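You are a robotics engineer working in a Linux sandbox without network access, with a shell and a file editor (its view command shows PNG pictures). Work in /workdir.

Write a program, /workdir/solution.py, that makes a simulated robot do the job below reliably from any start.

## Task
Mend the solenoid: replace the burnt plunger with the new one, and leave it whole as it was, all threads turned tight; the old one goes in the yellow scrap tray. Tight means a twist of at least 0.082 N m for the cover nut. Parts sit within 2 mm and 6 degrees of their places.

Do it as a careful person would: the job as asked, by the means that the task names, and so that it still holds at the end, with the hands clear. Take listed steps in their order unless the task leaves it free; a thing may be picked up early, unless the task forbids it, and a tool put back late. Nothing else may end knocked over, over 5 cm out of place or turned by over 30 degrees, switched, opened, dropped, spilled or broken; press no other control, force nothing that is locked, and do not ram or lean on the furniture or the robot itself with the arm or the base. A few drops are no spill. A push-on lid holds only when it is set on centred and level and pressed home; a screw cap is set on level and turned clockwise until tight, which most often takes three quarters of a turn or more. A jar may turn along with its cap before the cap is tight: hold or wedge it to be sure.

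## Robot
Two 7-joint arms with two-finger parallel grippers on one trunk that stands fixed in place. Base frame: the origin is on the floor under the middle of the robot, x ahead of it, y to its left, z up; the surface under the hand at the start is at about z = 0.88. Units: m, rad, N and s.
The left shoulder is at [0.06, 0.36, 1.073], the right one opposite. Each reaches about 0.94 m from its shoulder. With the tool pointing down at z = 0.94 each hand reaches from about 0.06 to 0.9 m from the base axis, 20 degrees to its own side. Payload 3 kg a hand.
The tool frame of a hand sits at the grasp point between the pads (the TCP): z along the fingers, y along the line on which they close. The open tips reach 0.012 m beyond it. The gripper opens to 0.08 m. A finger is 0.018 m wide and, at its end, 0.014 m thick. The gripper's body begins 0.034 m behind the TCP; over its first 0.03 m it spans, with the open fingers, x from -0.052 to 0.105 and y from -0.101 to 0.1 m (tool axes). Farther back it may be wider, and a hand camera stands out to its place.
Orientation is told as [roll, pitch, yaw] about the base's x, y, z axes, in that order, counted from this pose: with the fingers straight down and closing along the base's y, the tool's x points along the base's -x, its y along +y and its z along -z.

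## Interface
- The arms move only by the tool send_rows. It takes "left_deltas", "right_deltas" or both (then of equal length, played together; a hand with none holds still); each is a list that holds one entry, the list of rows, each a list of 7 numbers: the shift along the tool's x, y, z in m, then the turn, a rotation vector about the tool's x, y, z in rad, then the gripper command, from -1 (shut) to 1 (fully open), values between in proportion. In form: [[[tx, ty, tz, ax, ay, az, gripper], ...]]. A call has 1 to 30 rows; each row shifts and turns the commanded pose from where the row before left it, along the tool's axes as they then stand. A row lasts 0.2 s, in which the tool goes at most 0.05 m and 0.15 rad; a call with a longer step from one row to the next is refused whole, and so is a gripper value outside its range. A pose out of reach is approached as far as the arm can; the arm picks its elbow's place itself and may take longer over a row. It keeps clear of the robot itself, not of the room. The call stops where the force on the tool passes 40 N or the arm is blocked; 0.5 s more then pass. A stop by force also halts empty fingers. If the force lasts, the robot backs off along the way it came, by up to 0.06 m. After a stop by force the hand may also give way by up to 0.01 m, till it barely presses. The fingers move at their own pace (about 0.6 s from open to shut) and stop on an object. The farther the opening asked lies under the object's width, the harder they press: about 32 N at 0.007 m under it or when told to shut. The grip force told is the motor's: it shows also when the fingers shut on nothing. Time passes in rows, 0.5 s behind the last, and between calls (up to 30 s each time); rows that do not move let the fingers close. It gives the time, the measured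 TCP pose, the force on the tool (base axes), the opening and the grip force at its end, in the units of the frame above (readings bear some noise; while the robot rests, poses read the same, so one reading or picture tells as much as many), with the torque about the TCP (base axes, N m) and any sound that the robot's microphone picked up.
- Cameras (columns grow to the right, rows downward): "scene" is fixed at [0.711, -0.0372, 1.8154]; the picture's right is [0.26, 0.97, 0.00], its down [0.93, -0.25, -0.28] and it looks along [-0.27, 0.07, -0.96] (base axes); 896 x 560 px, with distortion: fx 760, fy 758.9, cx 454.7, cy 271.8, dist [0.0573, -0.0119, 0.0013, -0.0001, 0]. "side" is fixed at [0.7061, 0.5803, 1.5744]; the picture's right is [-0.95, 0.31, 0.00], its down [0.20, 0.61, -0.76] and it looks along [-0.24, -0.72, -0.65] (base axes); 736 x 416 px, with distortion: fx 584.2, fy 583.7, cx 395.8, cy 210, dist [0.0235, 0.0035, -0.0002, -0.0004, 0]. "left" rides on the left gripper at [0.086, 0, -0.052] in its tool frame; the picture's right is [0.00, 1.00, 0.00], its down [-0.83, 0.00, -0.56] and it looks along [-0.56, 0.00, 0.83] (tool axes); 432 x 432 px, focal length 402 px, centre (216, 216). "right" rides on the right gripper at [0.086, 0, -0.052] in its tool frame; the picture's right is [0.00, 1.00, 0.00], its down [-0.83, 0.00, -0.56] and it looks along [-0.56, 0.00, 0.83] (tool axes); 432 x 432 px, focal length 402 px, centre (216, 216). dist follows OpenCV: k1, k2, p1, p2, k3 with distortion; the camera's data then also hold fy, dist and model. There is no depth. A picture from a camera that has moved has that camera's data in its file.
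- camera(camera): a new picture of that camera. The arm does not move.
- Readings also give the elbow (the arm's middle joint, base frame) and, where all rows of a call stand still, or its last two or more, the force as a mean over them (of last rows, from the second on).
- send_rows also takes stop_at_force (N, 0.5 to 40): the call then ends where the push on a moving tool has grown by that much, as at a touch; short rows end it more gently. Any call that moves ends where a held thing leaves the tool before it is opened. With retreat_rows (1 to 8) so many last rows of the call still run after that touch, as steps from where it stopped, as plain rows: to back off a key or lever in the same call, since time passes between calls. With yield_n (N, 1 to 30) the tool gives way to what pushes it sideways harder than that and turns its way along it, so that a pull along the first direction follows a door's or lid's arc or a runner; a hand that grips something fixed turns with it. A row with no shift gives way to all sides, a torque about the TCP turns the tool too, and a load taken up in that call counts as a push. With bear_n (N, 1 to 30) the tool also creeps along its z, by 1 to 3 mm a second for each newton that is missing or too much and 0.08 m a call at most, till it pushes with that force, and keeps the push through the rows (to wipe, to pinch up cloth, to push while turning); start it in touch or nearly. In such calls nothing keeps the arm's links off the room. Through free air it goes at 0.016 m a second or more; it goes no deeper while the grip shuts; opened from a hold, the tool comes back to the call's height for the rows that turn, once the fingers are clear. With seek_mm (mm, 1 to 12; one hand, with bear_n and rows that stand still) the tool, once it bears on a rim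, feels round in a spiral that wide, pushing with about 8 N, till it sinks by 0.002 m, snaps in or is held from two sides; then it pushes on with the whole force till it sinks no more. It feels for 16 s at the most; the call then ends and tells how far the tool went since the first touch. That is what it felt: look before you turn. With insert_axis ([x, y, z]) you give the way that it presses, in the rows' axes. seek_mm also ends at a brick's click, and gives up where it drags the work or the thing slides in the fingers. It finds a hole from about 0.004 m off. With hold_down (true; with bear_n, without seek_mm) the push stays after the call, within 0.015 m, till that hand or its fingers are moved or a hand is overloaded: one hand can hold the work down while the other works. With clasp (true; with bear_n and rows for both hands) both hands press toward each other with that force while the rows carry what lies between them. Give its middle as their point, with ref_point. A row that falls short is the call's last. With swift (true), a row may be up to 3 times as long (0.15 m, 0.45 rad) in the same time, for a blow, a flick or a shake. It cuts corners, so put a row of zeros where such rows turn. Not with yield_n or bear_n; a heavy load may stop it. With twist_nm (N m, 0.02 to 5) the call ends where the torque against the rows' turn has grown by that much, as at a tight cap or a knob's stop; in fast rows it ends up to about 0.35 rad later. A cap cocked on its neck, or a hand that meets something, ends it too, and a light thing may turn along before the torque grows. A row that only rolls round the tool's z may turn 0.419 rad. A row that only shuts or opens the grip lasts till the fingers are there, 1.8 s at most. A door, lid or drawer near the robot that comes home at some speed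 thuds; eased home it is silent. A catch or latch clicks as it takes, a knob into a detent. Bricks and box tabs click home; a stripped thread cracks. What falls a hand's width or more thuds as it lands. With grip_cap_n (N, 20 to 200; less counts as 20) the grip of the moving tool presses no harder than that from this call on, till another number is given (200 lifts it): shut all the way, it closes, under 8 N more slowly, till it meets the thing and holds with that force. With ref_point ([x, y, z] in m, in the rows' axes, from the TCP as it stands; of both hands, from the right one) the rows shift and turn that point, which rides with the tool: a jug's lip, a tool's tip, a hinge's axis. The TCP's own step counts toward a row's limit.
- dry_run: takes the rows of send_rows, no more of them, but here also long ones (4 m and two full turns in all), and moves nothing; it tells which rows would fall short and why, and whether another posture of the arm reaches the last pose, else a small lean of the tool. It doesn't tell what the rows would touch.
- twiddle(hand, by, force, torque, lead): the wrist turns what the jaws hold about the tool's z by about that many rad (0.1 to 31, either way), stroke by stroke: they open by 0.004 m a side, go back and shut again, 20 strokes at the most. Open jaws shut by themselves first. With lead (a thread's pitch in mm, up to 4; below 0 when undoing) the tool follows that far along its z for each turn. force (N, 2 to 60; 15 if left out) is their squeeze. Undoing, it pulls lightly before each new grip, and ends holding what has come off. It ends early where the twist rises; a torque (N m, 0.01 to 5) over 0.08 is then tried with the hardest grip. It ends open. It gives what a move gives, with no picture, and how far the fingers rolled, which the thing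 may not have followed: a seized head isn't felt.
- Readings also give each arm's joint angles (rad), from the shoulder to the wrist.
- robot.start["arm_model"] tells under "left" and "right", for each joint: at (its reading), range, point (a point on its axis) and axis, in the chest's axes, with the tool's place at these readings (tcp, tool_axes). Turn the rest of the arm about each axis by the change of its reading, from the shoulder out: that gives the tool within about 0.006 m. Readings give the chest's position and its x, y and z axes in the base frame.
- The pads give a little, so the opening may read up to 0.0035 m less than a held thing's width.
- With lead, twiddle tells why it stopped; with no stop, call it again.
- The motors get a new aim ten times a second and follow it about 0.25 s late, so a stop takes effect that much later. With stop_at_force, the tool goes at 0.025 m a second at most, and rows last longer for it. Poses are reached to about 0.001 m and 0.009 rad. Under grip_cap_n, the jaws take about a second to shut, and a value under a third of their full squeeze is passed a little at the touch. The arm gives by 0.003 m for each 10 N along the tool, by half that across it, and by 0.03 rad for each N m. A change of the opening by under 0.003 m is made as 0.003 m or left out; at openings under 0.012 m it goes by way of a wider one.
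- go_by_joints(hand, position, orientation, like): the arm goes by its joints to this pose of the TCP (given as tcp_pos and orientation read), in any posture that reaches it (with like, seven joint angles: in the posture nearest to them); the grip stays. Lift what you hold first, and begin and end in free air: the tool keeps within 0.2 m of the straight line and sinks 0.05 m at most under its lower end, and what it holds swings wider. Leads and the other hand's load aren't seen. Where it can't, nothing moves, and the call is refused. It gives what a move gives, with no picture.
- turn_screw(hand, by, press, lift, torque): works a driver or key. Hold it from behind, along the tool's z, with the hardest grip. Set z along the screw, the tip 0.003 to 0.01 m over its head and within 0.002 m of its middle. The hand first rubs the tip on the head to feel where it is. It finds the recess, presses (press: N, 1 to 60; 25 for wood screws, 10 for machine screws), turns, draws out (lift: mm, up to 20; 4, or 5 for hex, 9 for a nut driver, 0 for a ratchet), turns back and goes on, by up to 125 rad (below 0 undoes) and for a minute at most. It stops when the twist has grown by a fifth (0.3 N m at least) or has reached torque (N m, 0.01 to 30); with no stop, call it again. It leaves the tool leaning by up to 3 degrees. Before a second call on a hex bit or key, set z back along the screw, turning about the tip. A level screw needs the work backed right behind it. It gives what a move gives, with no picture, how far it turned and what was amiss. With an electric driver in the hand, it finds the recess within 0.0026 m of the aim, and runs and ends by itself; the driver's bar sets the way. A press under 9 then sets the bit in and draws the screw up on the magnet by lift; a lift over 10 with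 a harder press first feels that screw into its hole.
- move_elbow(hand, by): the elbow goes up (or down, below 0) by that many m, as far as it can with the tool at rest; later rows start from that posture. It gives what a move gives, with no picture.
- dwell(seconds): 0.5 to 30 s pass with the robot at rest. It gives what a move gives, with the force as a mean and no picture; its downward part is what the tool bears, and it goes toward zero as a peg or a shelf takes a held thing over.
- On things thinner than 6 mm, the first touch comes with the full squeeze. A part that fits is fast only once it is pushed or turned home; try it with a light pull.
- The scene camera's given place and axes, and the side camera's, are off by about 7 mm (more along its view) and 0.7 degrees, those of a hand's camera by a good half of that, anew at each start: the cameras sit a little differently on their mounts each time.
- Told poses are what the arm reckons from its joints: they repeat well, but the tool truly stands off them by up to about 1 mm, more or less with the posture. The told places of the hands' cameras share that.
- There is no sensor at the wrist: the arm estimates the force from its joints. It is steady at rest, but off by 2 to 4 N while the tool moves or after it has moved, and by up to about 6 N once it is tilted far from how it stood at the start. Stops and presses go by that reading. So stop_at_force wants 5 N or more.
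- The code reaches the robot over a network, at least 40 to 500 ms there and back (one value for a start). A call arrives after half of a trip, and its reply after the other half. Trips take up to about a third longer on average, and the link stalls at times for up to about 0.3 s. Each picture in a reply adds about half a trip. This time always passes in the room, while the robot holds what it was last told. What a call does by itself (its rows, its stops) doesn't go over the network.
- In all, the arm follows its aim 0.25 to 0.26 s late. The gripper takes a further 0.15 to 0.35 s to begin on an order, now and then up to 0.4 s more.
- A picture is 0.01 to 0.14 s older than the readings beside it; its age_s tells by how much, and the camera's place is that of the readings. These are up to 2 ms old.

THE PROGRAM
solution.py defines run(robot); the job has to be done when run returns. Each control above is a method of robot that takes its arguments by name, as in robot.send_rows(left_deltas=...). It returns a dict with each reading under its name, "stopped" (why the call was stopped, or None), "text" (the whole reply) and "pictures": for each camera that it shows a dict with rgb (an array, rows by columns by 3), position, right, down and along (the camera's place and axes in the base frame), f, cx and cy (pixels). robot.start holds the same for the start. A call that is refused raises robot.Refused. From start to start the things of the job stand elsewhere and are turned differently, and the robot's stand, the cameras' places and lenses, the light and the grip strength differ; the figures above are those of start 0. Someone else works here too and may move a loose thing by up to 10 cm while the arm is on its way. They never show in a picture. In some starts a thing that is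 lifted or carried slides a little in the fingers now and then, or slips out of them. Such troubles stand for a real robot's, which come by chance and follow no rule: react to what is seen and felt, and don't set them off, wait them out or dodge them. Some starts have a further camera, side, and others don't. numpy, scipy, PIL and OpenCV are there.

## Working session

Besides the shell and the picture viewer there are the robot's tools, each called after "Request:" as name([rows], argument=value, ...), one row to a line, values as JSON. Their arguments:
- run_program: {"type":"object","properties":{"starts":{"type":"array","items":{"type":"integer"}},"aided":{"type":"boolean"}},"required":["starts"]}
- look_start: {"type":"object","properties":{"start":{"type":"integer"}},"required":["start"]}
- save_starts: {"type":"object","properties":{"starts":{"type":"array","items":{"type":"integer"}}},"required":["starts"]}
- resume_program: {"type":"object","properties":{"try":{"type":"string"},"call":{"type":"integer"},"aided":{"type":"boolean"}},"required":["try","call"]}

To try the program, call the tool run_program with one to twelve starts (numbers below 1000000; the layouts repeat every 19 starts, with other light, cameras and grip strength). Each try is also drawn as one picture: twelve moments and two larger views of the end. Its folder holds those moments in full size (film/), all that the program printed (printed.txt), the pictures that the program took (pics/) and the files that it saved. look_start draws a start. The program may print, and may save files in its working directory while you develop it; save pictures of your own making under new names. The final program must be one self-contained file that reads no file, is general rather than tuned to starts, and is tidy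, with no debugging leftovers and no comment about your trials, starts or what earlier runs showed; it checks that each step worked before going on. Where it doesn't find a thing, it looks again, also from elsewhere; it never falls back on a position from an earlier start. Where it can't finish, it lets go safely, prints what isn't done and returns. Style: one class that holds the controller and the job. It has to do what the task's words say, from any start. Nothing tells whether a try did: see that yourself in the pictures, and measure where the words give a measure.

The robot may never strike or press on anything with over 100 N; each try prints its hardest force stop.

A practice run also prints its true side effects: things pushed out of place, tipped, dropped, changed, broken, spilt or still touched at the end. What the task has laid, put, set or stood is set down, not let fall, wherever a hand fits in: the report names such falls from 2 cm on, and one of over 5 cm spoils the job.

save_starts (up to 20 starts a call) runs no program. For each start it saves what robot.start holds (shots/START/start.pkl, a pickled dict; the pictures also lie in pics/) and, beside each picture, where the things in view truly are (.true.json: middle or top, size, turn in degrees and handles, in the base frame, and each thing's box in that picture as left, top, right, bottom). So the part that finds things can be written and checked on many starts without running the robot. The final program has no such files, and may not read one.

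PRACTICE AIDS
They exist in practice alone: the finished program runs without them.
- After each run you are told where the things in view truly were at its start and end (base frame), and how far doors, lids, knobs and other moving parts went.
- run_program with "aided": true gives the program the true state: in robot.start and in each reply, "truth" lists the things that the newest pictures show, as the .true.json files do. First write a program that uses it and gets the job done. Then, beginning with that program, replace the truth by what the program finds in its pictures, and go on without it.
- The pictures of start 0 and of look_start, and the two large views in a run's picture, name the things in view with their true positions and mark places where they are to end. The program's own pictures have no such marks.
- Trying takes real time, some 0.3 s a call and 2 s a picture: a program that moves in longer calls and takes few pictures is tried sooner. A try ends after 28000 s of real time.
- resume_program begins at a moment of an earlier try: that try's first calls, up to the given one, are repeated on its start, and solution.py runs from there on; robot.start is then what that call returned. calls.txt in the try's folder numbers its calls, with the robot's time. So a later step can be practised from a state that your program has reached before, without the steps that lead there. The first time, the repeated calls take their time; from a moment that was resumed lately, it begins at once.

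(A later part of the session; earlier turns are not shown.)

Request:
run_program(starts=[2,3,4,5,6,7,8,9,10,16,17,18], aided=true)

```text
start 2: the program ran to its end; ended at 1243 s after 494 calls; force stops 0; side effects: none; picture: runs/018_start2/film.png
truly, at the start (base frame, m): solenoid body middle [0.625, 0.125, 0.927], turned -123.0 degrees; new plunger middle [0.619, -0.03, 0.911], turned 176.0 degrees; cover seal middle [0.626, 0.125, 0.954], turned -123.0 degrees; solenoid cover middle [0.627, 0.124, 0.966], turned -123.0 degrees; cover nut middle [0.653, 0.107, 0.965], turned -123.0 degrees; cover nut middle [0.623, 0.167, 0.965], turned -123.0 degrees; cover nut middle [0.587, 0.11, 0.965], turned -123.0 degrees; yellow scrap tray top [0.552, -0.156, 0.884], turned -80.0 degrees; yellow scrap tray middle [0.552, -0.156, 0.894], turned -80.0 degrees; vice jaw middle [0.86, -0.228, 0.958], slid to 0.03 (shut 0.0, open 0.09); vice handle middle [0.86, -0.315, 0.942], turned to 2160.0 degrees (shut 0.0, open 6480.0); wooden plunger block middle [0.513, 0.004, 0.891], turned -104.0 degrees; shaft nut middle [0.815, 0.33, 1.026], turned -70.0 degrees; ribbed pulley middle [0.815, 0.33, 1.017], turned -70.0 degrees; rusty rotor middle [0.813, 0.07, 0.929], turned -90.0 degrees; pulley-up alternator middle [0.815, 0.33, 0.956], turned -70.0 degrees
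truly, at the end (base frame, m): solenoid body middle [0.619, 0.124, 0.927], turned -130.0 degrees; new plunger middle [0.615, 0.127, 0.931], turned -131.0 degrees; cover seal middle [0.62, 0.123, 0.954], turned -130.0 degrees; solenoid cover middle [0.621, 0.122, 0.966], turned -130.0 degrees; cover nut middle [0.645, 0.103, 0.965], turned -2.0 degrees; cover nut middle [0.622, 0.165, 0.965], turned 0.0 degrees; cover nut middle [0.579, 0.114, 0.965], turned -2.0 degrees; burnt plunger middle [0.541, -0.143, 0.915], turned -110.0 degrees; yellow scrap tray top [0.552, -0.156, 0.884], turned -80.0 degrees
truly, parts that move: vice jaw slides from 0 (shut) to 90 (open) mm: 30 at the start, 30 to 30 on the way, 30 at the end; vice handle turns from 0 (shut) to 6480 (open) degrees: 2160 at the start, 2160 to 2160 on the way, 2160 at the end; upper right drawer slides from 0 (shut) to 320 (open) mm: 0 at the start, 0 to 0 on the way, 0 at the end; lower right drawer slides from 0 (shut) to 320 (open) mm: 0 at the start, 0 to 0 on the way, 0 at the end; upper middle drawer slides from 0 (shut) to 320 (open) mm: 0 at the start, 0 to 0 on the way, 0 at the end
The solenoid is mended.

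start 3: the program ran to its end; ended at 87 s after 50 calls; force stops 0; side effects: none; picture: runs/018_start3/film.png
truly, at the start (base frame, m): solenoid body middle [0.434, 0.116, 0.927], turned -122.0 degrees; new plunger middle [0.513, -0.017, 0.911], turned 115.0 degrees; cover seal middle [0.435, 0.115, 0.954], turned -122.0 degrees; solenoid cover middle [0.436, 0.114, 0.966], turned -122.0 degrees; cover nut middle [0.462, 0.098, 0.965], turned -122.0 degrees; cover nut middle [0.431, 0.157, 0.965], turned -122.0 degrees; cover nut middle [0.395, 0.1, 0.965], turned -122.0 degrees; yellow scrap tray top [0.485, -0.184, 0.884], turned -100.0 degrees; fitted regulator middle [0.641, 0.5, 1.022], turned -90.0 degrees; regulator screw middle [0.651, 0.476, 1.009], turned -90.0 degrees; shaft nut middle [0.665, 0.28, 1.026], turned -70.0 degrees; regulator screw middle [0.651, 0.523, 1.009], turned -90.0 degrees; ribbed pulley middle [0.665, 0.28, 1.017], turned -70.0 degrees; clean alternator middle [0.67, 0.5, 0.956], turned -90.0 degrees; pulley-up alternator middle [0.665, 0.28, 0.956], turned -70.0 degrees; yellow scrap tray middle [0.485, -0.184, 0.894], turned -100.0 degrees
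truly, at the end (base frame, m): solenoid body middle [0.434, 0.116, 0.927], turned -122.0 degrees; new plunger middle [0.513, -0.017, 0.911], turned 115.0 degrees; cover seal middle [0.435, 0.115, 0.954], turned -122.0 degrees; solenoid cover middle [0.436, 0.114, 0.966], turned -122.0 degrees; cover nut middle [0.462, 0.098, 0.965], turned -122.0 degrees; cover nut middle [0.431, 0.157, 0.965], turned -122.0 degrees; cover nut middle [0.395, 0.1, 0.965], turned -122.0 degrees; yellow scrap tray top [0.485, -0.184, 0.884], turned -100.0 degrees; fitted regulator middle [0.641, 0.5, 1.022], turned -90.0 degrees; regulator screw middle [0.651, 0.476, 1.009], turned -90.0 degrees; shaft nut middle [0.665, 0.28, 1.026], turned -70.0 degrees; ribbed pulley middle [0.665, 0.28, 1.017], turned -70.0 degrees; clean alternator middle [0.67, 0.5, 0.956], turned -90.0 degrees; pulley-up alternator middle [0.665, 0.28, 0.956], turned -70.0 degrees
truly, parts that move: upper right drawer slides from 0 (shut) to 320 (open) mm: 0 at the start, 0 to 0 on the way, 0 at the end; vice jaw slides from 0 (shut) to 90 (open) mm: 30 at the start, 30 to 30 on the way, 30 at the end
Giving up: there is no room on the table for the cover nut. Not done: find the parts; take off cover nut 1; take off cover nut 2; take off cover nut 3; take off the cover; take off the arc shield; put the burnt plunger in the scrap tray; fit the new plunger; fit the arc shield; fit the cover; screw on cover nut 1; screw on cover nut 2; screw on cover nut 3.

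start 4: the program ran to its end; ended at 1299 s after 495 calls; force stops 0; side effects: none; picture: runs/018_start4/film.png
truly, at the start (base frame, m): solenoid body middle [0.676, 0.135, 0.927], turned -118.0 degrees; new plunger middle [0.618, -0.032, 0.911], turned -64.0 degrees; cover seal middle [0.677, 0.135, 0.954], turned -118.0 degrees; solenoid cover middle [0.678, 0.134, 0.966], turned -118.0 degrees; cover nut middle [0.706, 0.12, 0.965], turned -118.0 degrees; cover nut middle [0.67, 0.176, 0.965], turned -118.0 degrees; cover nut middle [0.639, 0.117, 0.965], turned -118.0 degrees; yellow scrap tray top [0.507, -0.13, 0.884], turned -145.0 degrees; yellow scrap tray middle [0.507, -0.13, 0.894], turned -145.0 degrees; wooden plunger block middle [0.481, 0.02, 0.891], turned -168.0 degrees; vice jaw middle [0.588, -0.345, 0.958], slid to 0.03 (shut 0.0, open 0.09); rusty rotor middle [0.766, -0.101, 0.929], turned -135.0 degrees; vice handle middle [0.527, -0.407, 0.942], turned to 2160.0 degrees (shut 0.0, open 6480.0)
truly, at the end (base frame, m): solenoid body middle [0.674, 0.131, 0.927], turned -125.0 degrees; new plunger middle [0.669, 0.134, 0.931], turned -154.0 degrees; cover seal middle [0.675, 0.13, 0.954], turned -126.0 degrees; solenoid cover middle [0.676, 0.13, 0.966], turned -126.0 degrees; cover nut middle [0.701, 0.112, 0.965], turned -1.0 degrees; cover nut middle [0.673, 0.173, 0.965], turned 1.0 degrees; cover nut middle [0.635, 0.118, 0.965], turned 0.0 degrees; burnt plunger middle [0.497, -0.119, 0.915], turned -25.0 degrees; yellow scrap tray top [0.507, -0.13, 0.884], turned -145.0 degrees
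truly, parts that move: vice jaw slides from 0 (shut) to 90 (open) mm: 30 at the start, 30 to 30 on the way, 30 at the end; vice handle turns from 0 (shut) to 6480 (open) degrees: 2160 at the start, 2160 to 2160 on the way, 2160 at the end; upper right drawer slides from 0 (shut) to 320 (open) mm: 0 at the start, 0 to 0 on the way, 0 at the end; lower right drawer slides from 0 (shut) to 320 (open) mm: 0 at the start, 0 to 0 on the way, 0 at the end; upper middle drawer slides from 0 (shut) to 320 (open) mm: 0 at the start, 0 to 0 on the way, 0 at the end; lower middle drawer slides from 0 (shut) to 320 (open) mm: 0 at the start, 0 to 0 on the way, 0 at the end
The solenoid is mended.

start 5: the program ran to its end; ended at 983 s after 507 calls; force stops 0; side effects: none; picture: runs/018_start5/film.png
truly, at the start (base frame, m): solenoid body middle [0.655, 0.128, 0.927], turned -63.0 degrees; new plunger middle [0.524, 0.142, 0.911], turned 175.0 degrees; cover seal middle [0.656, 0.129, 0.954], turned -63.0 degrees; solenoid cover middle [0.657, 0.129, 0.966], turned -63.0 degrees; cover nut middle [0.685, 0.143, 0.965], turned -63.0 degrees; cover nut middle [0.618, 0.147, 0.965], turned -63.0 degrees; cover nut middle [0.648, 0.087, 0.965], turned -63.0 degrees; yellow scrap tray top [0.603, -0.13, 0.884], turned -83.0 degrees; vice jaw middle [0.86, -0.228, 0.958], slid to 0.03 (shut 0.0, open 0.09); yellow scrap tray middle [0.603, -0.13, 0.894], turned -83.0 degrees; shaft nut middle [0.815, 0.33, 1.026], turned -70.0 degrees; ribbed pulley middle [0.815, 0.33, 1.017], turned -70.0 degrees; vice handle middle [0.86, -0.316, 0.942], turned to 2160.0 degrees (shut 0.0, open 6480.0); pulley-up alternator middle [0.815, 0.33, 0.956], turned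 -70.0 degrees; regulator screw middle [0.801, 0.526, 1.009], turned -90.0 degrees; fitted regulator middle [0.791, 0.55, 1.022], turned -90.0 degrees
truly, at the end (base frame, m): solenoid body middle [0.659, 0.128, 0.927], turned -58.0 degrees; new plunger middle [0.497, 0.204, 0.897], turned -163.0 degrees; arc shield middle [0.685, 0.307, 0.89], turned -33.0 degrees; cover seal middle [0.66, 0.129, 0.954], turned -58.0 degrees; solenoid cover middle [0.622, 0.253, 0.889], turned -127.0 degrees; cover nut middle [0.626, 0.337, 0.885], turned 28.0 degrees; cover nut middle [0.565, 0.318, 0.885], turned 85.0 degrees; cover nut middle [0.666, 0.377, 0.885], turned 151.0 degrees; burnt plunger middle [0.592, -0.12, 0.915], turned -71.0 degrees; yellow scrap tray top [0.603, -0.13, 0.884], turned -83.0 degrees
truly, parts that move: vice jaw slides from 0 (shut) to 90 (open) mm: 30 at the start, 30 to 30 on the way, 30 at the end; vice handle turns from 0 (shut) to 6480 (open) degrees: 2160 at the start, 2160 to 2160 on the way, 2160 at the end; upper right drawer slides from 0 (shut) to 320 (open) mm: 0 at the start, 0 to 0 on the way, 0 at the end; lower right drawer slides from 0 (shut) to 320 (open) mm: 0 at the start, 0 to 0 on the way, 0 at the end
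Trying again: the new plunger is no longer under the hand.
Giving up: the new plunger is not seen twice in one place. Not done: fit the new plunger; fit the arc shield; fit the cover; screw on cover nut 1; screw on cover nut 2; screw on cover nut 3.

start 6: the program ran to its end; ended at 1235 s after 491 calls; force stops 0; side effects: none; picture: runs/018_start6/film.png
truly, at the start (base frame, m): solenoid body middle [0.687, 0.216, 0.927], turned -128.0 degrees; new plunger middle [0.637, 0.365, 0.911], turned -163.0 degrees; cover seal middle [0.688, 0.215, 0.954], turned -128.0 degrees; solenoid cover middle [0.689, 0.214, 0.966], turned -128.0 degrees; cover nut middle [0.714, 0.195, 0.965], turned -128.0 degrees; cover nut middle [0.688, 0.257, 0.965], turned -128.0 degrees; cover nut middle [0.648, 0.204, 0.965], turned -128.0 degrees; yellow scrap tray top [0.732, 0.066, 0.884], turned -97.0 degrees; wooden plunger block middle [0.626, 0.039, 0.891], turned -77.0 degrees; yellow scrap tray middle [0.732, 0.066, 0.894], turned -97.0 degrees
truly, at the end (base frame, m): solenoid body middle [0.694, 0.215, 0.927], turned -135.0 degrees; new plunger middle [0.69, 0.219, 0.931], turned 152.0 degrees; cover seal middle [0.695, 0.214, 0.954], turned -135.0 degrees; solenoid cover middle [0.696, 0.213, 0.966], turned -135.0 degrees; cover nut middle [0.717, 0.192, 0.965], turned -6.0 degrees; cover nut middle [0.7, 0.256, 0.965], turned -5.0 degrees; cover nut middle [0.653, 0.209, 0.965], turned -10.0 degrees; burnt plunger middle [0.719, 0.072, 0.915], turned -53.0 degrees; yellow scrap tray top [0.732, 0.066, 0.884], turned -97.0 degrees
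truly, parts that move: upper right drawer slides from 0 (shut) to 320 (open) mm: 0 at the start, 0 to 0 on the way, 0 at the end; vice jaw slides from 0 (shut) to 90 (open) mm: 30 at the start, 30 to 30 on the way, 30 at the end; upper middle drawer slides from 0 (shut) to 320 (open) mm: 0 at the start, 0 to 0 on the way, 0 at the end; vice handle turns from 0 (shut) to 6480 (open) degrees: 2160 at the start, 2160 to 2160 on the way, 2160 at the end
The solenoid is mended.

start 7: the program ran to its end; ended at 759 s after 330 calls; force stops 0; side effects: none; picture: runs/018_start7/film.png
truly, at the start (base frame, m): solenoid body middle [0.723, 0.068, 0.927], turned -88.0 degrees; new plunger middle [0.555, 0.191, 0.911], turned -42.0 degrees; cover seal middle [0.724, 0.068, 0.954], turned -88.0 degrees; solenoid cover middle [0.725, 0.068, 0.966], turned -88.0 degrees; cover nut middle [0.756, 0.069, 0.965], turned -88.0 degrees; cover nut middle [0.697, 0.1, 0.965], turned -88.0 degrees; cover nut middle [0.7, 0.033, 0.965], turned -88.0 degrees; yellow scrap tray top [0.684, -0.125, 0.884], turned -123.0 degrees; yellow scrap tray middle [0.684, -0.125, 0.894], turned -123.0 degrees; shaft nut middle [0.865, 0.33, 1.026], turned -70.0 degrees; ribbed pulley middle [0.865, 0.33, 1.017], turned -70.0 degrees; wooden plunger block middle [0.619, 0.0, 0.891], turned -80.0 degrees; pulley-up alternator middle [0.865, 0.33, 0.956], turned -70.0 degrees; vice jaw middle [0.91, -0.228, 0.958], slid to 0.03 (shut 0.0, open 0.09); bright rotor middle [0.863, 0.19, 0.929], turned -90.0 degrees; fitted regulator middle [0.841, 0.55, 1.022], turned -90.0 degrees
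truly, at the end (base frame, m): solenoid body middle [0.724, 0.068, 0.927], turned -87.0 degrees; new plunger middle [0.719, 0.067, 0.931], turned -89.0 degrees; arc shield middle [0.72, 0.067, 0.951], turned -84.0 degrees; cover seal middle [0.726, 0.067, 0.954], turned -86.0 degrees; solenoid cover middle [0.704, 0.147, 0.893], turned -51.0 degrees; cover nut middle [0.656, 0.275, 0.885], turned 22.0 degrees; cover nut middle [0.535, 0.085, 0.885], turned 31.0 degrees; cover nut middle [0.706, 0.325, 0.885], turned 148.0 degrees; burnt plunger middle [0.671, -0.114, 0.915], turned -102.0 degrees; yellow scrap tray top [0.684, -0.125, 0.884], turned -123.0 degrees
truly, parts that move: vice jaw slides from 0 (shut) to 90 (open) mm: 30 at the start, 30 to 30 on the way, 30 at the end; upper right drawer slides from 0 (shut) to 320 (open) mm: 0 at the start, 0 to 0 on the way, 0 at the end; lower right drawer slides from 0 (shut) to 320 (open) mm: 0 at the start, 0 to 0 on the way, 0 at the end; vice handle turns from 0 (shut) to 6480 (open) degrees: 2160 at the start, 2160 to 2160 on the way, 2160 at the end
Trying again: the cover slipped out of the fingers.
Trying again: the new plunger is no longer under the hand.
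Trying again: the cover is no longer under the hand.
Trying again: the cover is no longer under the hand.
Trying again: the cover is no longer under the hand.
Trying again: the cover is no longer under the hand.
Trying again: the cover is no longer under the hand.
Trying again: the cover is no longer under the hand.
Giving up: it went wrong at every try. Not done: fit the cover; screw on cover nut 1; screw on cover nut 2; screw on cover nut 3.

start 8: the program ran to its end; ended at 1264 s after 537 calls; force stops 0; side effects: none; picture: runs/018_start8/film.png
truly, at the start (base frame, m): solenoid body middle [0.672, 0.126, 0.927], turned -27.0 degrees; new plunger middle [0.685, 0.016, 0.911], turned 17.0 degrees; cover seal middle [0.673, 0.127, 0.954], turned -27.0 degrees; solenoid cover middle [0.673, 0.128, 0.966], turned -27.0 degrees; cover nut middle [0.688, 0.155, 0.965], turned -27.0 degrees; cover nut middle [0.631, 0.119, 0.965], turned -27.0 degrees; cover nut middle [0.691, 0.089, 0.965], turned -27.0 degrees; yellow scrap tray top [0.583, -0.178, 0.884], turned -65.0 degrees; yellow scrap tray middle [0.583, -0.178, 0.894], turned -65.0 degrees; fitted regulator middle [0.841, 0.5, 1.022], turned -90.0 degrees; wooden plunger block middle [0.599, -0.029, 0.891], turned -66.0 degrees; pulley-up alternator middle [0.865, 0.28, 0.956], turned -70.0 degrees; vice jaw middle [0.91, -0.278, 0.958], slid to 0.03 (shut 0.0, open 0.09); clean alternator middle [0.87, 0.5, 0.956], turned -90.0 degrees; vice handle middle [0.91, -0.366, 0.942], turned to 2160.0 degrees (shut 0.0, open 6480.0)
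truly, at the end (base frame, m): solenoid body middle [0.672, 0.125, 0.927], turned -35.0 degrees; new plunger middle [0.669, 0.121, 0.931], turned -50.0 degrees; cover seal middle [0.673, 0.126, 0.954], turned -35.0 degrees; solenoid cover middle [0.674, 0.127, 0.966], turned -35.0 degrees; cover nut middle [0.691, 0.152, 0.965], turned 94.0 degrees; cover nut middle [0.631, 0.124, 0.965], turned 90.0 degrees; cover nut middle [0.738, 0.271, 0.885], turned -8.0 degrees; burnt plunger middle [0.573, -0.168, 0.915], turned -110.0 degrees; yellow scrap tray top [0.583, -0.178, 0.884], turned -65.0 degrees
truly, parts that move: vice jaw slides from 0 (shut) to 90 (open) mm: 30 at the start, 30 to 30 on the way, 30 at the end; vice handle turns from 0 (shut) to 6480 (open) degrees: 2160 at the start, 2160 to 2160 on the way, 2160 at the end; upper right drawer slides from 0 (shut) to 320 (open) mm: 0 at the start, 0 to 0 on the way, 0 at the end; upper middle drawer slides from 0 (shut) to 320 (open) mm: 0 at the start, 0 to 0 on the way, 0 at the end; lower right drawer slides from 0 (shut) to 320 (open) mm: 0 at the start, 0 to 0 on the way, 0 at the end
Trying again: the nut is not tight.
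Trying again: the nut is not tight.
Trying again: the nut is not tight.
Trying again: the nut is not tight.
Trying again: the nut is not tight.
Trying again: the nut is not tight.
Giving up: it went wrong at every try. Not done: screw on cover nut 2; screw on cover nut 3.

start 9: the program ran to its end; ended at 1309 s after 495 calls; force stops 0; side effects: none; picture: runs/018_start9/film.png
truly, at the start (base frame, m): solenoid body middle [0.587, 0.163, 0.927], turned -56.0 degrees; new plunger middle [0.641, -0.017, 0.911], turned -56.0 degrees; cover seal middle [0.588, 0.164, 0.954], turned -56.0 degrees; solenoid cover middle [0.588, 0.165, 0.966], turned -56.0 degrees; cover nut middle [0.614, 0.182, 0.965], turned -56.0 degrees; cover nut middle [0.548, 0.177, 0.965], turned -56.0 degrees; cover nut middle [0.585, 0.122, 0.965], turned -56.0 degrees; yellow scrap tray top [0.561, -0.143, 0.884], turned -92.0 degrees; yellow scrap tray middle [0.561, -0.143, 0.894], turned -92.0 degrees; wooden plunger block middle [0.54, -0.004, 0.891], turned -71.0 degrees; shaft nut middle [0.815, 0.33, 1.026], turned -70.0 degrees; ribbed pulley middle [0.815, 0.33, 1.017], turned -70.0 degrees; vice jaw middle [0.86, -0.228, 0.958], slid to 0.03 (shut 0.0, open 0.09); rusty rotor middle [0.813, 0.07, 0.929], turned -90.0 degrees; pulley-up alternator middle [0.815, 0.33, 0.956], turned -70.0 degrees; fitted regulator middle [0.791, 0.55, 1.022], turned -90.0 degrees
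truly, at the end (base frame, m): solenoid body middle [0.586, 0.166, 0.927], turned -55.0 degrees; new plunger middle [0.581, 0.163, 0.931], turned 13.0 degrees; cover seal middle [0.587, 0.166, 0.954], turned -55.0 degrees; solenoid cover middle [0.588, 0.167, 0.966], turned -55.0 degrees; cover nut middle [0.613, 0.185, 0.965], turned 75.0 degrees; cover nut middle [0.547, 0.179, 0.965], turned 72.0 degrees; cover nut middle [0.585, 0.124, 0.965], turned 73.0 degrees; burnt plunger middle [0.55, -0.133, 0.915], turned -127.0 degrees; yellow scrap tray top [0.561, -0.143, 0.884], turned -92.0 degrees
truly, parts that move: vice jaw slides from 0 (shut) to 90 (open) mm: 30 at the start, 30 to 30 on the way, 30 at the end; upper right drawer slides from 0 (shut) to 320 (open) mm: 0 at the start, 0 to 0 on the way, 0 at the end; upper middle drawer slides from 0 (shut) to 320 (open) mm: 0 at the start, 0 to 0 on the way, 0 at the end; vice handle turns from 0 (shut) to 6480 (open) degrees: 2160 at the start, 2160 to 2160 on the way, 2160 at the end; lower right drawer slides from 0 (shut) to 320 (open) mm: 0 at the start, 0 to 0 on the way, 0 at the end
The solenoid is mended.

start 10: the program ran to its end; ended at 1296 s after 496 calls; force stops 0; side effects: none; picture: runs/018_start10/film.png
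truly, at the start (base frame, m): solenoid body middle [0.725, 0.151, 0.927], turned -121.0 degrees; new plunger middle [0.598, 0.119, 0.911], turned 129.0 degrees; cover seal middle [0.726, 0.15, 0.954], turned -121.0 degrees; solenoid cover middle [0.727, 0.149, 0.966], turned -121.0 degrees; cover nut middle [0.753, 0.134, 0.965], turned -121.0 degrees; cover nut middle [0.721, 0.192, 0.965], turned -121.0 degrees; cover nut middle [0.687, 0.134, 0.965], turned -121.0 degrees; yellow scrap tray top [0.699, -0.152, 0.884], turned -102.0 degrees; shaft nut middle [0.915, 0.33, 1.026], turned -70.0 degrees; ribbed pulley middle [0.915, 0.33, 1.017], turned -70.0 degrees; wooden plunger block middle [0.61, 0.015, 0.891], turned -77.0 degrees; yellow scrap tray middle [0.699, -0.152, 0.894], turned -102.0 degrees; regulator screw middle [0.901, 0.526, 1.009], turned -90.0 degrees; fitted regulator middle [0.891, 0.55, 1.022], turned -90.0 degrees; pulley-up alternator middle [0.915, 0.33, 0.956], turned -70.0 degrees
truly, at the end (base frame, m): solenoid body middle [0.72, 0.153, 0.927], turned -125.0 degrees; new plunger middle [0.716, 0.156, 0.931], turned 118.0 degrees; cover seal middle [0.721, 0.152, 0.954], turned -125.0 degrees; solenoid cover middle [0.722, 0.152, 0.966], turned -125.0 degrees; cover nut middle [0.747, 0.134, 0.965], turned 4.0 degrees; cover nut middle [0.719, 0.194, 0.965], turned 5.0 degrees; cover nut middle [0.681, 0.139, 0.965], turned 3.0 degrees; burnt plunger middle [0.686, -0.142, 0.915], turned 173.0 degrees; yellow scrap tray top [0.699, -0.152, 0.884], turned -102.0 degrees
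truly, parts that move: upper right drawer slides from 0 (shut) to 320 (open) mm: 0 at the start, 0 to 0 on the way, 0 at the end; lower right drawer slides from 0 (shut) to 320 (open) mm: 0 at the start, 0 to 0 on the way, 0 at the end; vice jaw slides from 0 (shut) to 90 (open) mm: 30 at the start, 30 to 30 on the way, 30 at the end; vice handle turns from 0 (shut) to 6480 (open) degrees: 2160 at the start, 2160 to 2160 on the way, 2160 at the end
Trying again: something is in the way of the cover nut.
Trying again: the arc shield slipped out of the fingers.
The solenoid is mended.

start 16: the program ran to its end; ended at 1074 s after 532 calls; force stops 0; side effects: none; picture: runs/018_start16/film.png
truly, at the start (base frame, m): solenoid body middle [0.658, 0.147, 0.927], turned -165.0 degrees; new plunger middle [0.538, -0.064, 0.911], turned -114.0 degrees; cover seal middle [0.658, 0.146, 0.954], turned -165.0 degrees; solenoid cover middle [0.658, 0.145, 0.966], turned -165.0 degrees; cover nut middle [0.666, 0.115, 0.965], turned -165.0 degrees; cover nut middle [0.683, 0.179, 0.965], turned -165.0 degrees; cover nut middle [0.619, 0.162, 0.965], turned -165.0 degrees; yellow scrap tray top [0.379, -0.189, 0.884], turned -152.0 degrees; rusty rotor middle [0.695, -0.172, 0.929], turned -135.0 degrees; bright rotor middle [0.78, -0.087, 0.929], turned -135.0 degrees; vice jaw middle [0.518, -0.416, 0.958], slid to 0.03 (shut 0.0, open 0.09); shaft nut middle [0.88, 0.011, 1.026], turned -115.0 degrees; ribbed pulley middle [0.88, 0.011, 1.017], turned -115.0 degrees; wooden plunger block middle [0.472, 0.012, 0.891], turned -123.0 degrees; yellow scrap tray middle [0.379, -0.189, 0.894], turned -152.0 degrees; pulley-up alternator middle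 [0.88, 0.011, 0.956], turned -115.0 degrees
truly, at the end (base frame, m): solenoid body middle [0.658, 0.147, 0.927], turned -162.0 degrees; new plunger middle [0.657, 0.151, 0.931], turned -45.0 degrees; arc shield middle [0.795, 0.354, 0.896], turned -151.0 degrees; cover seal middle [0.659, 0.146, 0.954], turned -162.0 degrees; solenoid cover middle [0.702, 0.27, 0.889], turned 116.0 degrees; cover nut middle [0.739, 0.333, 0.885], turned 27.0 degrees; cover nut middle [0.789, 0.373, 0.885], turned 119.0 degrees; cover nut middle [0.329, -0.077, 0.885], turned -88.0 degrees; burnt plunger middle [0.372, -0.176, 0.915], turned -175.0 degrees; yellow scrap tray top [0.379, -0.189, 0.884], turned -152.0 degrees; vice jaw middle [0.518, -0.416, 0.958], slid to 0.03 (shut 0.0, open 0.09)
truly, parts that move: vice jaw slides from 0 (shut) to 90 (open) mm: 30 at the start, 30 to 30 on the way, 30 at the end; upper right drawer slides from 0 (shut) to 320 (open) mm: 0 at the start, 0 to 0 on the way, 0 at the end; vice handle turns from 0 (shut) to 6480 (open) degrees: 2160 at the start, 2160 to 2160 on the way, 2160 at the end; lower right drawer slides from 0 (shut) to 320 (open) mm: 0 at the start, 0 to 0 on the way, 0 at the end; upper middle drawer slides from 0 (shut) to 320 (open) mm: 0 at the start, 0 to 0 on the way, 0 at the end
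Trying again: the arc shield slipped out of the fingers.
Giving up: the arc shield is not seen twice in one place. Not done: fit the arc shield; fit the cover; screw on cover nut 1; screw on cover nut 2; screw on cover nut 3.

start 17: the program ran to its end; ended at 1346 s after 515 calls; force stops 0; side effects: none; picture: runs/018_start17/film.png
truly, at the start (base frame, m): solenoid body middle [0.624, 0.004, 0.927], turned -132.0 degrees; new plunger middle [0.627, 0.161, 0.911], turned 119.0 degrees; cover seal middle [0.625, 0.003, 0.954], turned -132.0 degrees; solenoid cover middle [0.625, 0.003, 0.966], turned -132.0 degrees; cover nut middle [0.648, -0.018, 0.965], turned -132.0 degrees; cover nut middle [0.628, 0.045, 0.965], turned -132.0 degrees; cover nut middle [0.583, -0.004, 0.965], turned -132.0 degrees; yellow scrap tray top [0.408, -0.054, 0.884], turned -148.0 degrees; vice jaw middle [0.588, -0.345, 0.958], slid to 0.03 (shut 0.0, open 0.09); vice handle middle [0.527, -0.407, 0.942], turned to 2160.0 degrees (shut 0.0, open 6480.0); wooden plunger block middle [0.481, 0.05, 0.891], turned -152.0 degrees; rusty rotor middle [0.766, -0.101, 0.929], turned -135.0 degrees; yellow scrap tray middle [0.408, -0.054, 0.894], turned -148.0 degrees
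truly, at the end (base frame, m): solenoid body middle [0.626, 0.003, 0.927], turned -129.0 degrees; new plunger middle [0.622, 0.006, 0.931], turned -141.0 degrees; cover seal middle [0.627, 0.002, 0.954], turned -129.0 degrees; solenoid cover middle [0.628, 0.001, 0.966], turned -129.0 degrees; cover nut middle [0.516, -0.209, 0.885], turned 36.0 degrees; cover nut middle [0.628, 0.044, 0.965], turned 0.0 degrees; cover nut middle [0.586, -0.007, 0.965], turned -5.0 degrees; burnt plunger middle [0.398, -0.041, 0.915], turned 109.0 degrees; yellow scrap tray top [0.408, -0.054, 0.884], turned -148.0 degrees
truly, parts that move: vice jaw slides from 0 (shut) to 90 (open) mm: 30 at the start, 30 to 30 on the way, 30 at the end; vice handle turns from 0 (shut) to 6480 (open) degrees: 2160 at the start, 2160 to 2160 on the way, 2160 at the end; upper right drawer slides from 0 (shut) to 320 (open) mm: 0 at the start, 0 to 0 on the way, 0 at the end
Trying again: the nut is not tight.
Trying again: the nut is not tight.
Trying again: the nut is not tight.
Trying again: the nut is not tight.
Trying again: the nut is not tight.
Trying again: the nut is not tight.
Giving up: it went wrong at every try. Not done: screw on cover nut 2; screw on cover nut 3.

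start 18: the program ran to its end; ended at 1234 s after 497 calls; force stops 0; side effects: none; picture: runs/018_start18/film.png
truly, at the start (base frame, m): solenoid body middle [0.73, 0.254, 0.927], turned -100.0 degrees; new plunger middle [0.627, 0.253, 0.911], turned -144.0 degrees; cover seal middle [0.731, 0.254, 0.954], turned -100.0 degrees; solenoid cover middle [0.732, 0.254, 0.966], turned -100.0 degrees; cover nut middle [0.762, 0.249, 0.965], turned -100.0 degrees; cover nut middle [0.711, 0.292, 0.965], turned -100.0 degrees; cover nut middle [0.7, 0.226, 0.965], turned -100.0 degrees; yellow scrap tray top [0.767, -0.001, 0.884], turned -92.0 degrees; wooden plunger block middle [0.627, 0.097, 0.891], turned -116.0 degrees; yellow scrap tray middle [0.767, -0.001, 0.894], turned -92.0 degrees
truly, at the end (base frame, m): solenoid body middle [0.734, 0.254, 0.927], turned -103.0 degrees; new plunger middle [0.729, 0.255, 0.931], turned -102.0 degrees; cover seal middle [0.736, 0.254, 0.954], turned -103.0 degrees; solenoid cover middle [0.736, 0.253, 0.966], turned -103.0 degrees; cover nut middle [0.767, 0.247, 0.965], turned 25.0 degrees; cover nut middle [0.718, 0.292, 0.965], turned 27.0 degrees; cover nut middle [0.703, 0.227, 0.965], turned 23.0 degrees; burnt plunger middle [0.754, 0.006, 0.915], turned 149.0 degrees; yellow scrap tray top [0.767, -0.001, 0.884], turned -92.0 degrees
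truly, parts that move: upper right drawer slides from 0 (shut) to 320 (open) mm: 0 at the start, 0 to 0 on the way, 0 at the end; vice jaw slides from 0 (shut) to 90 (open) mm: 30 at the start, 30 to 30 on the way, 30 at the end; upper middle drawer slides from 0 (shut) to 320 (open) mm: 0 at the start, 0 to 0 on the way, 0 at the end; lower right drawer slides from 0 (shut) to 320 (open) mm: 0 at the start, 0 to 0 on the way, 0 at the end; vice handle turns from 0 (shut) to 6480 (open) degrees: 2160 at the start, 2160 to 2160 on the way, 2160 at the end
The solenoid is mended.
```

```bash
cd /workdir; ls; ls runs | tail -20; wc -l src/*.py dev/hooks.py
```

```text
build.py
dev
lm.py
mont.py
my
pics
runs
shots
solution.py
src
src_016
start0
summ.py
v
zoom.py
015_start1
016_start0
016_start1
016_start13
017_start0
017_start13
017_start5
017_start8
018_start10
018_start16
018_start17
018_start18
018_start2
018_start3
018_start4
018_start5
018_start6
018_start7
018_start8
018_start9
   81 src/a_geom.py
   89 src/b_parts.py
  189 src/c_vision.py
  293 src/d_find.py
  801 src/e_job.py
   30 dev/hooks.py
 1483 total
```

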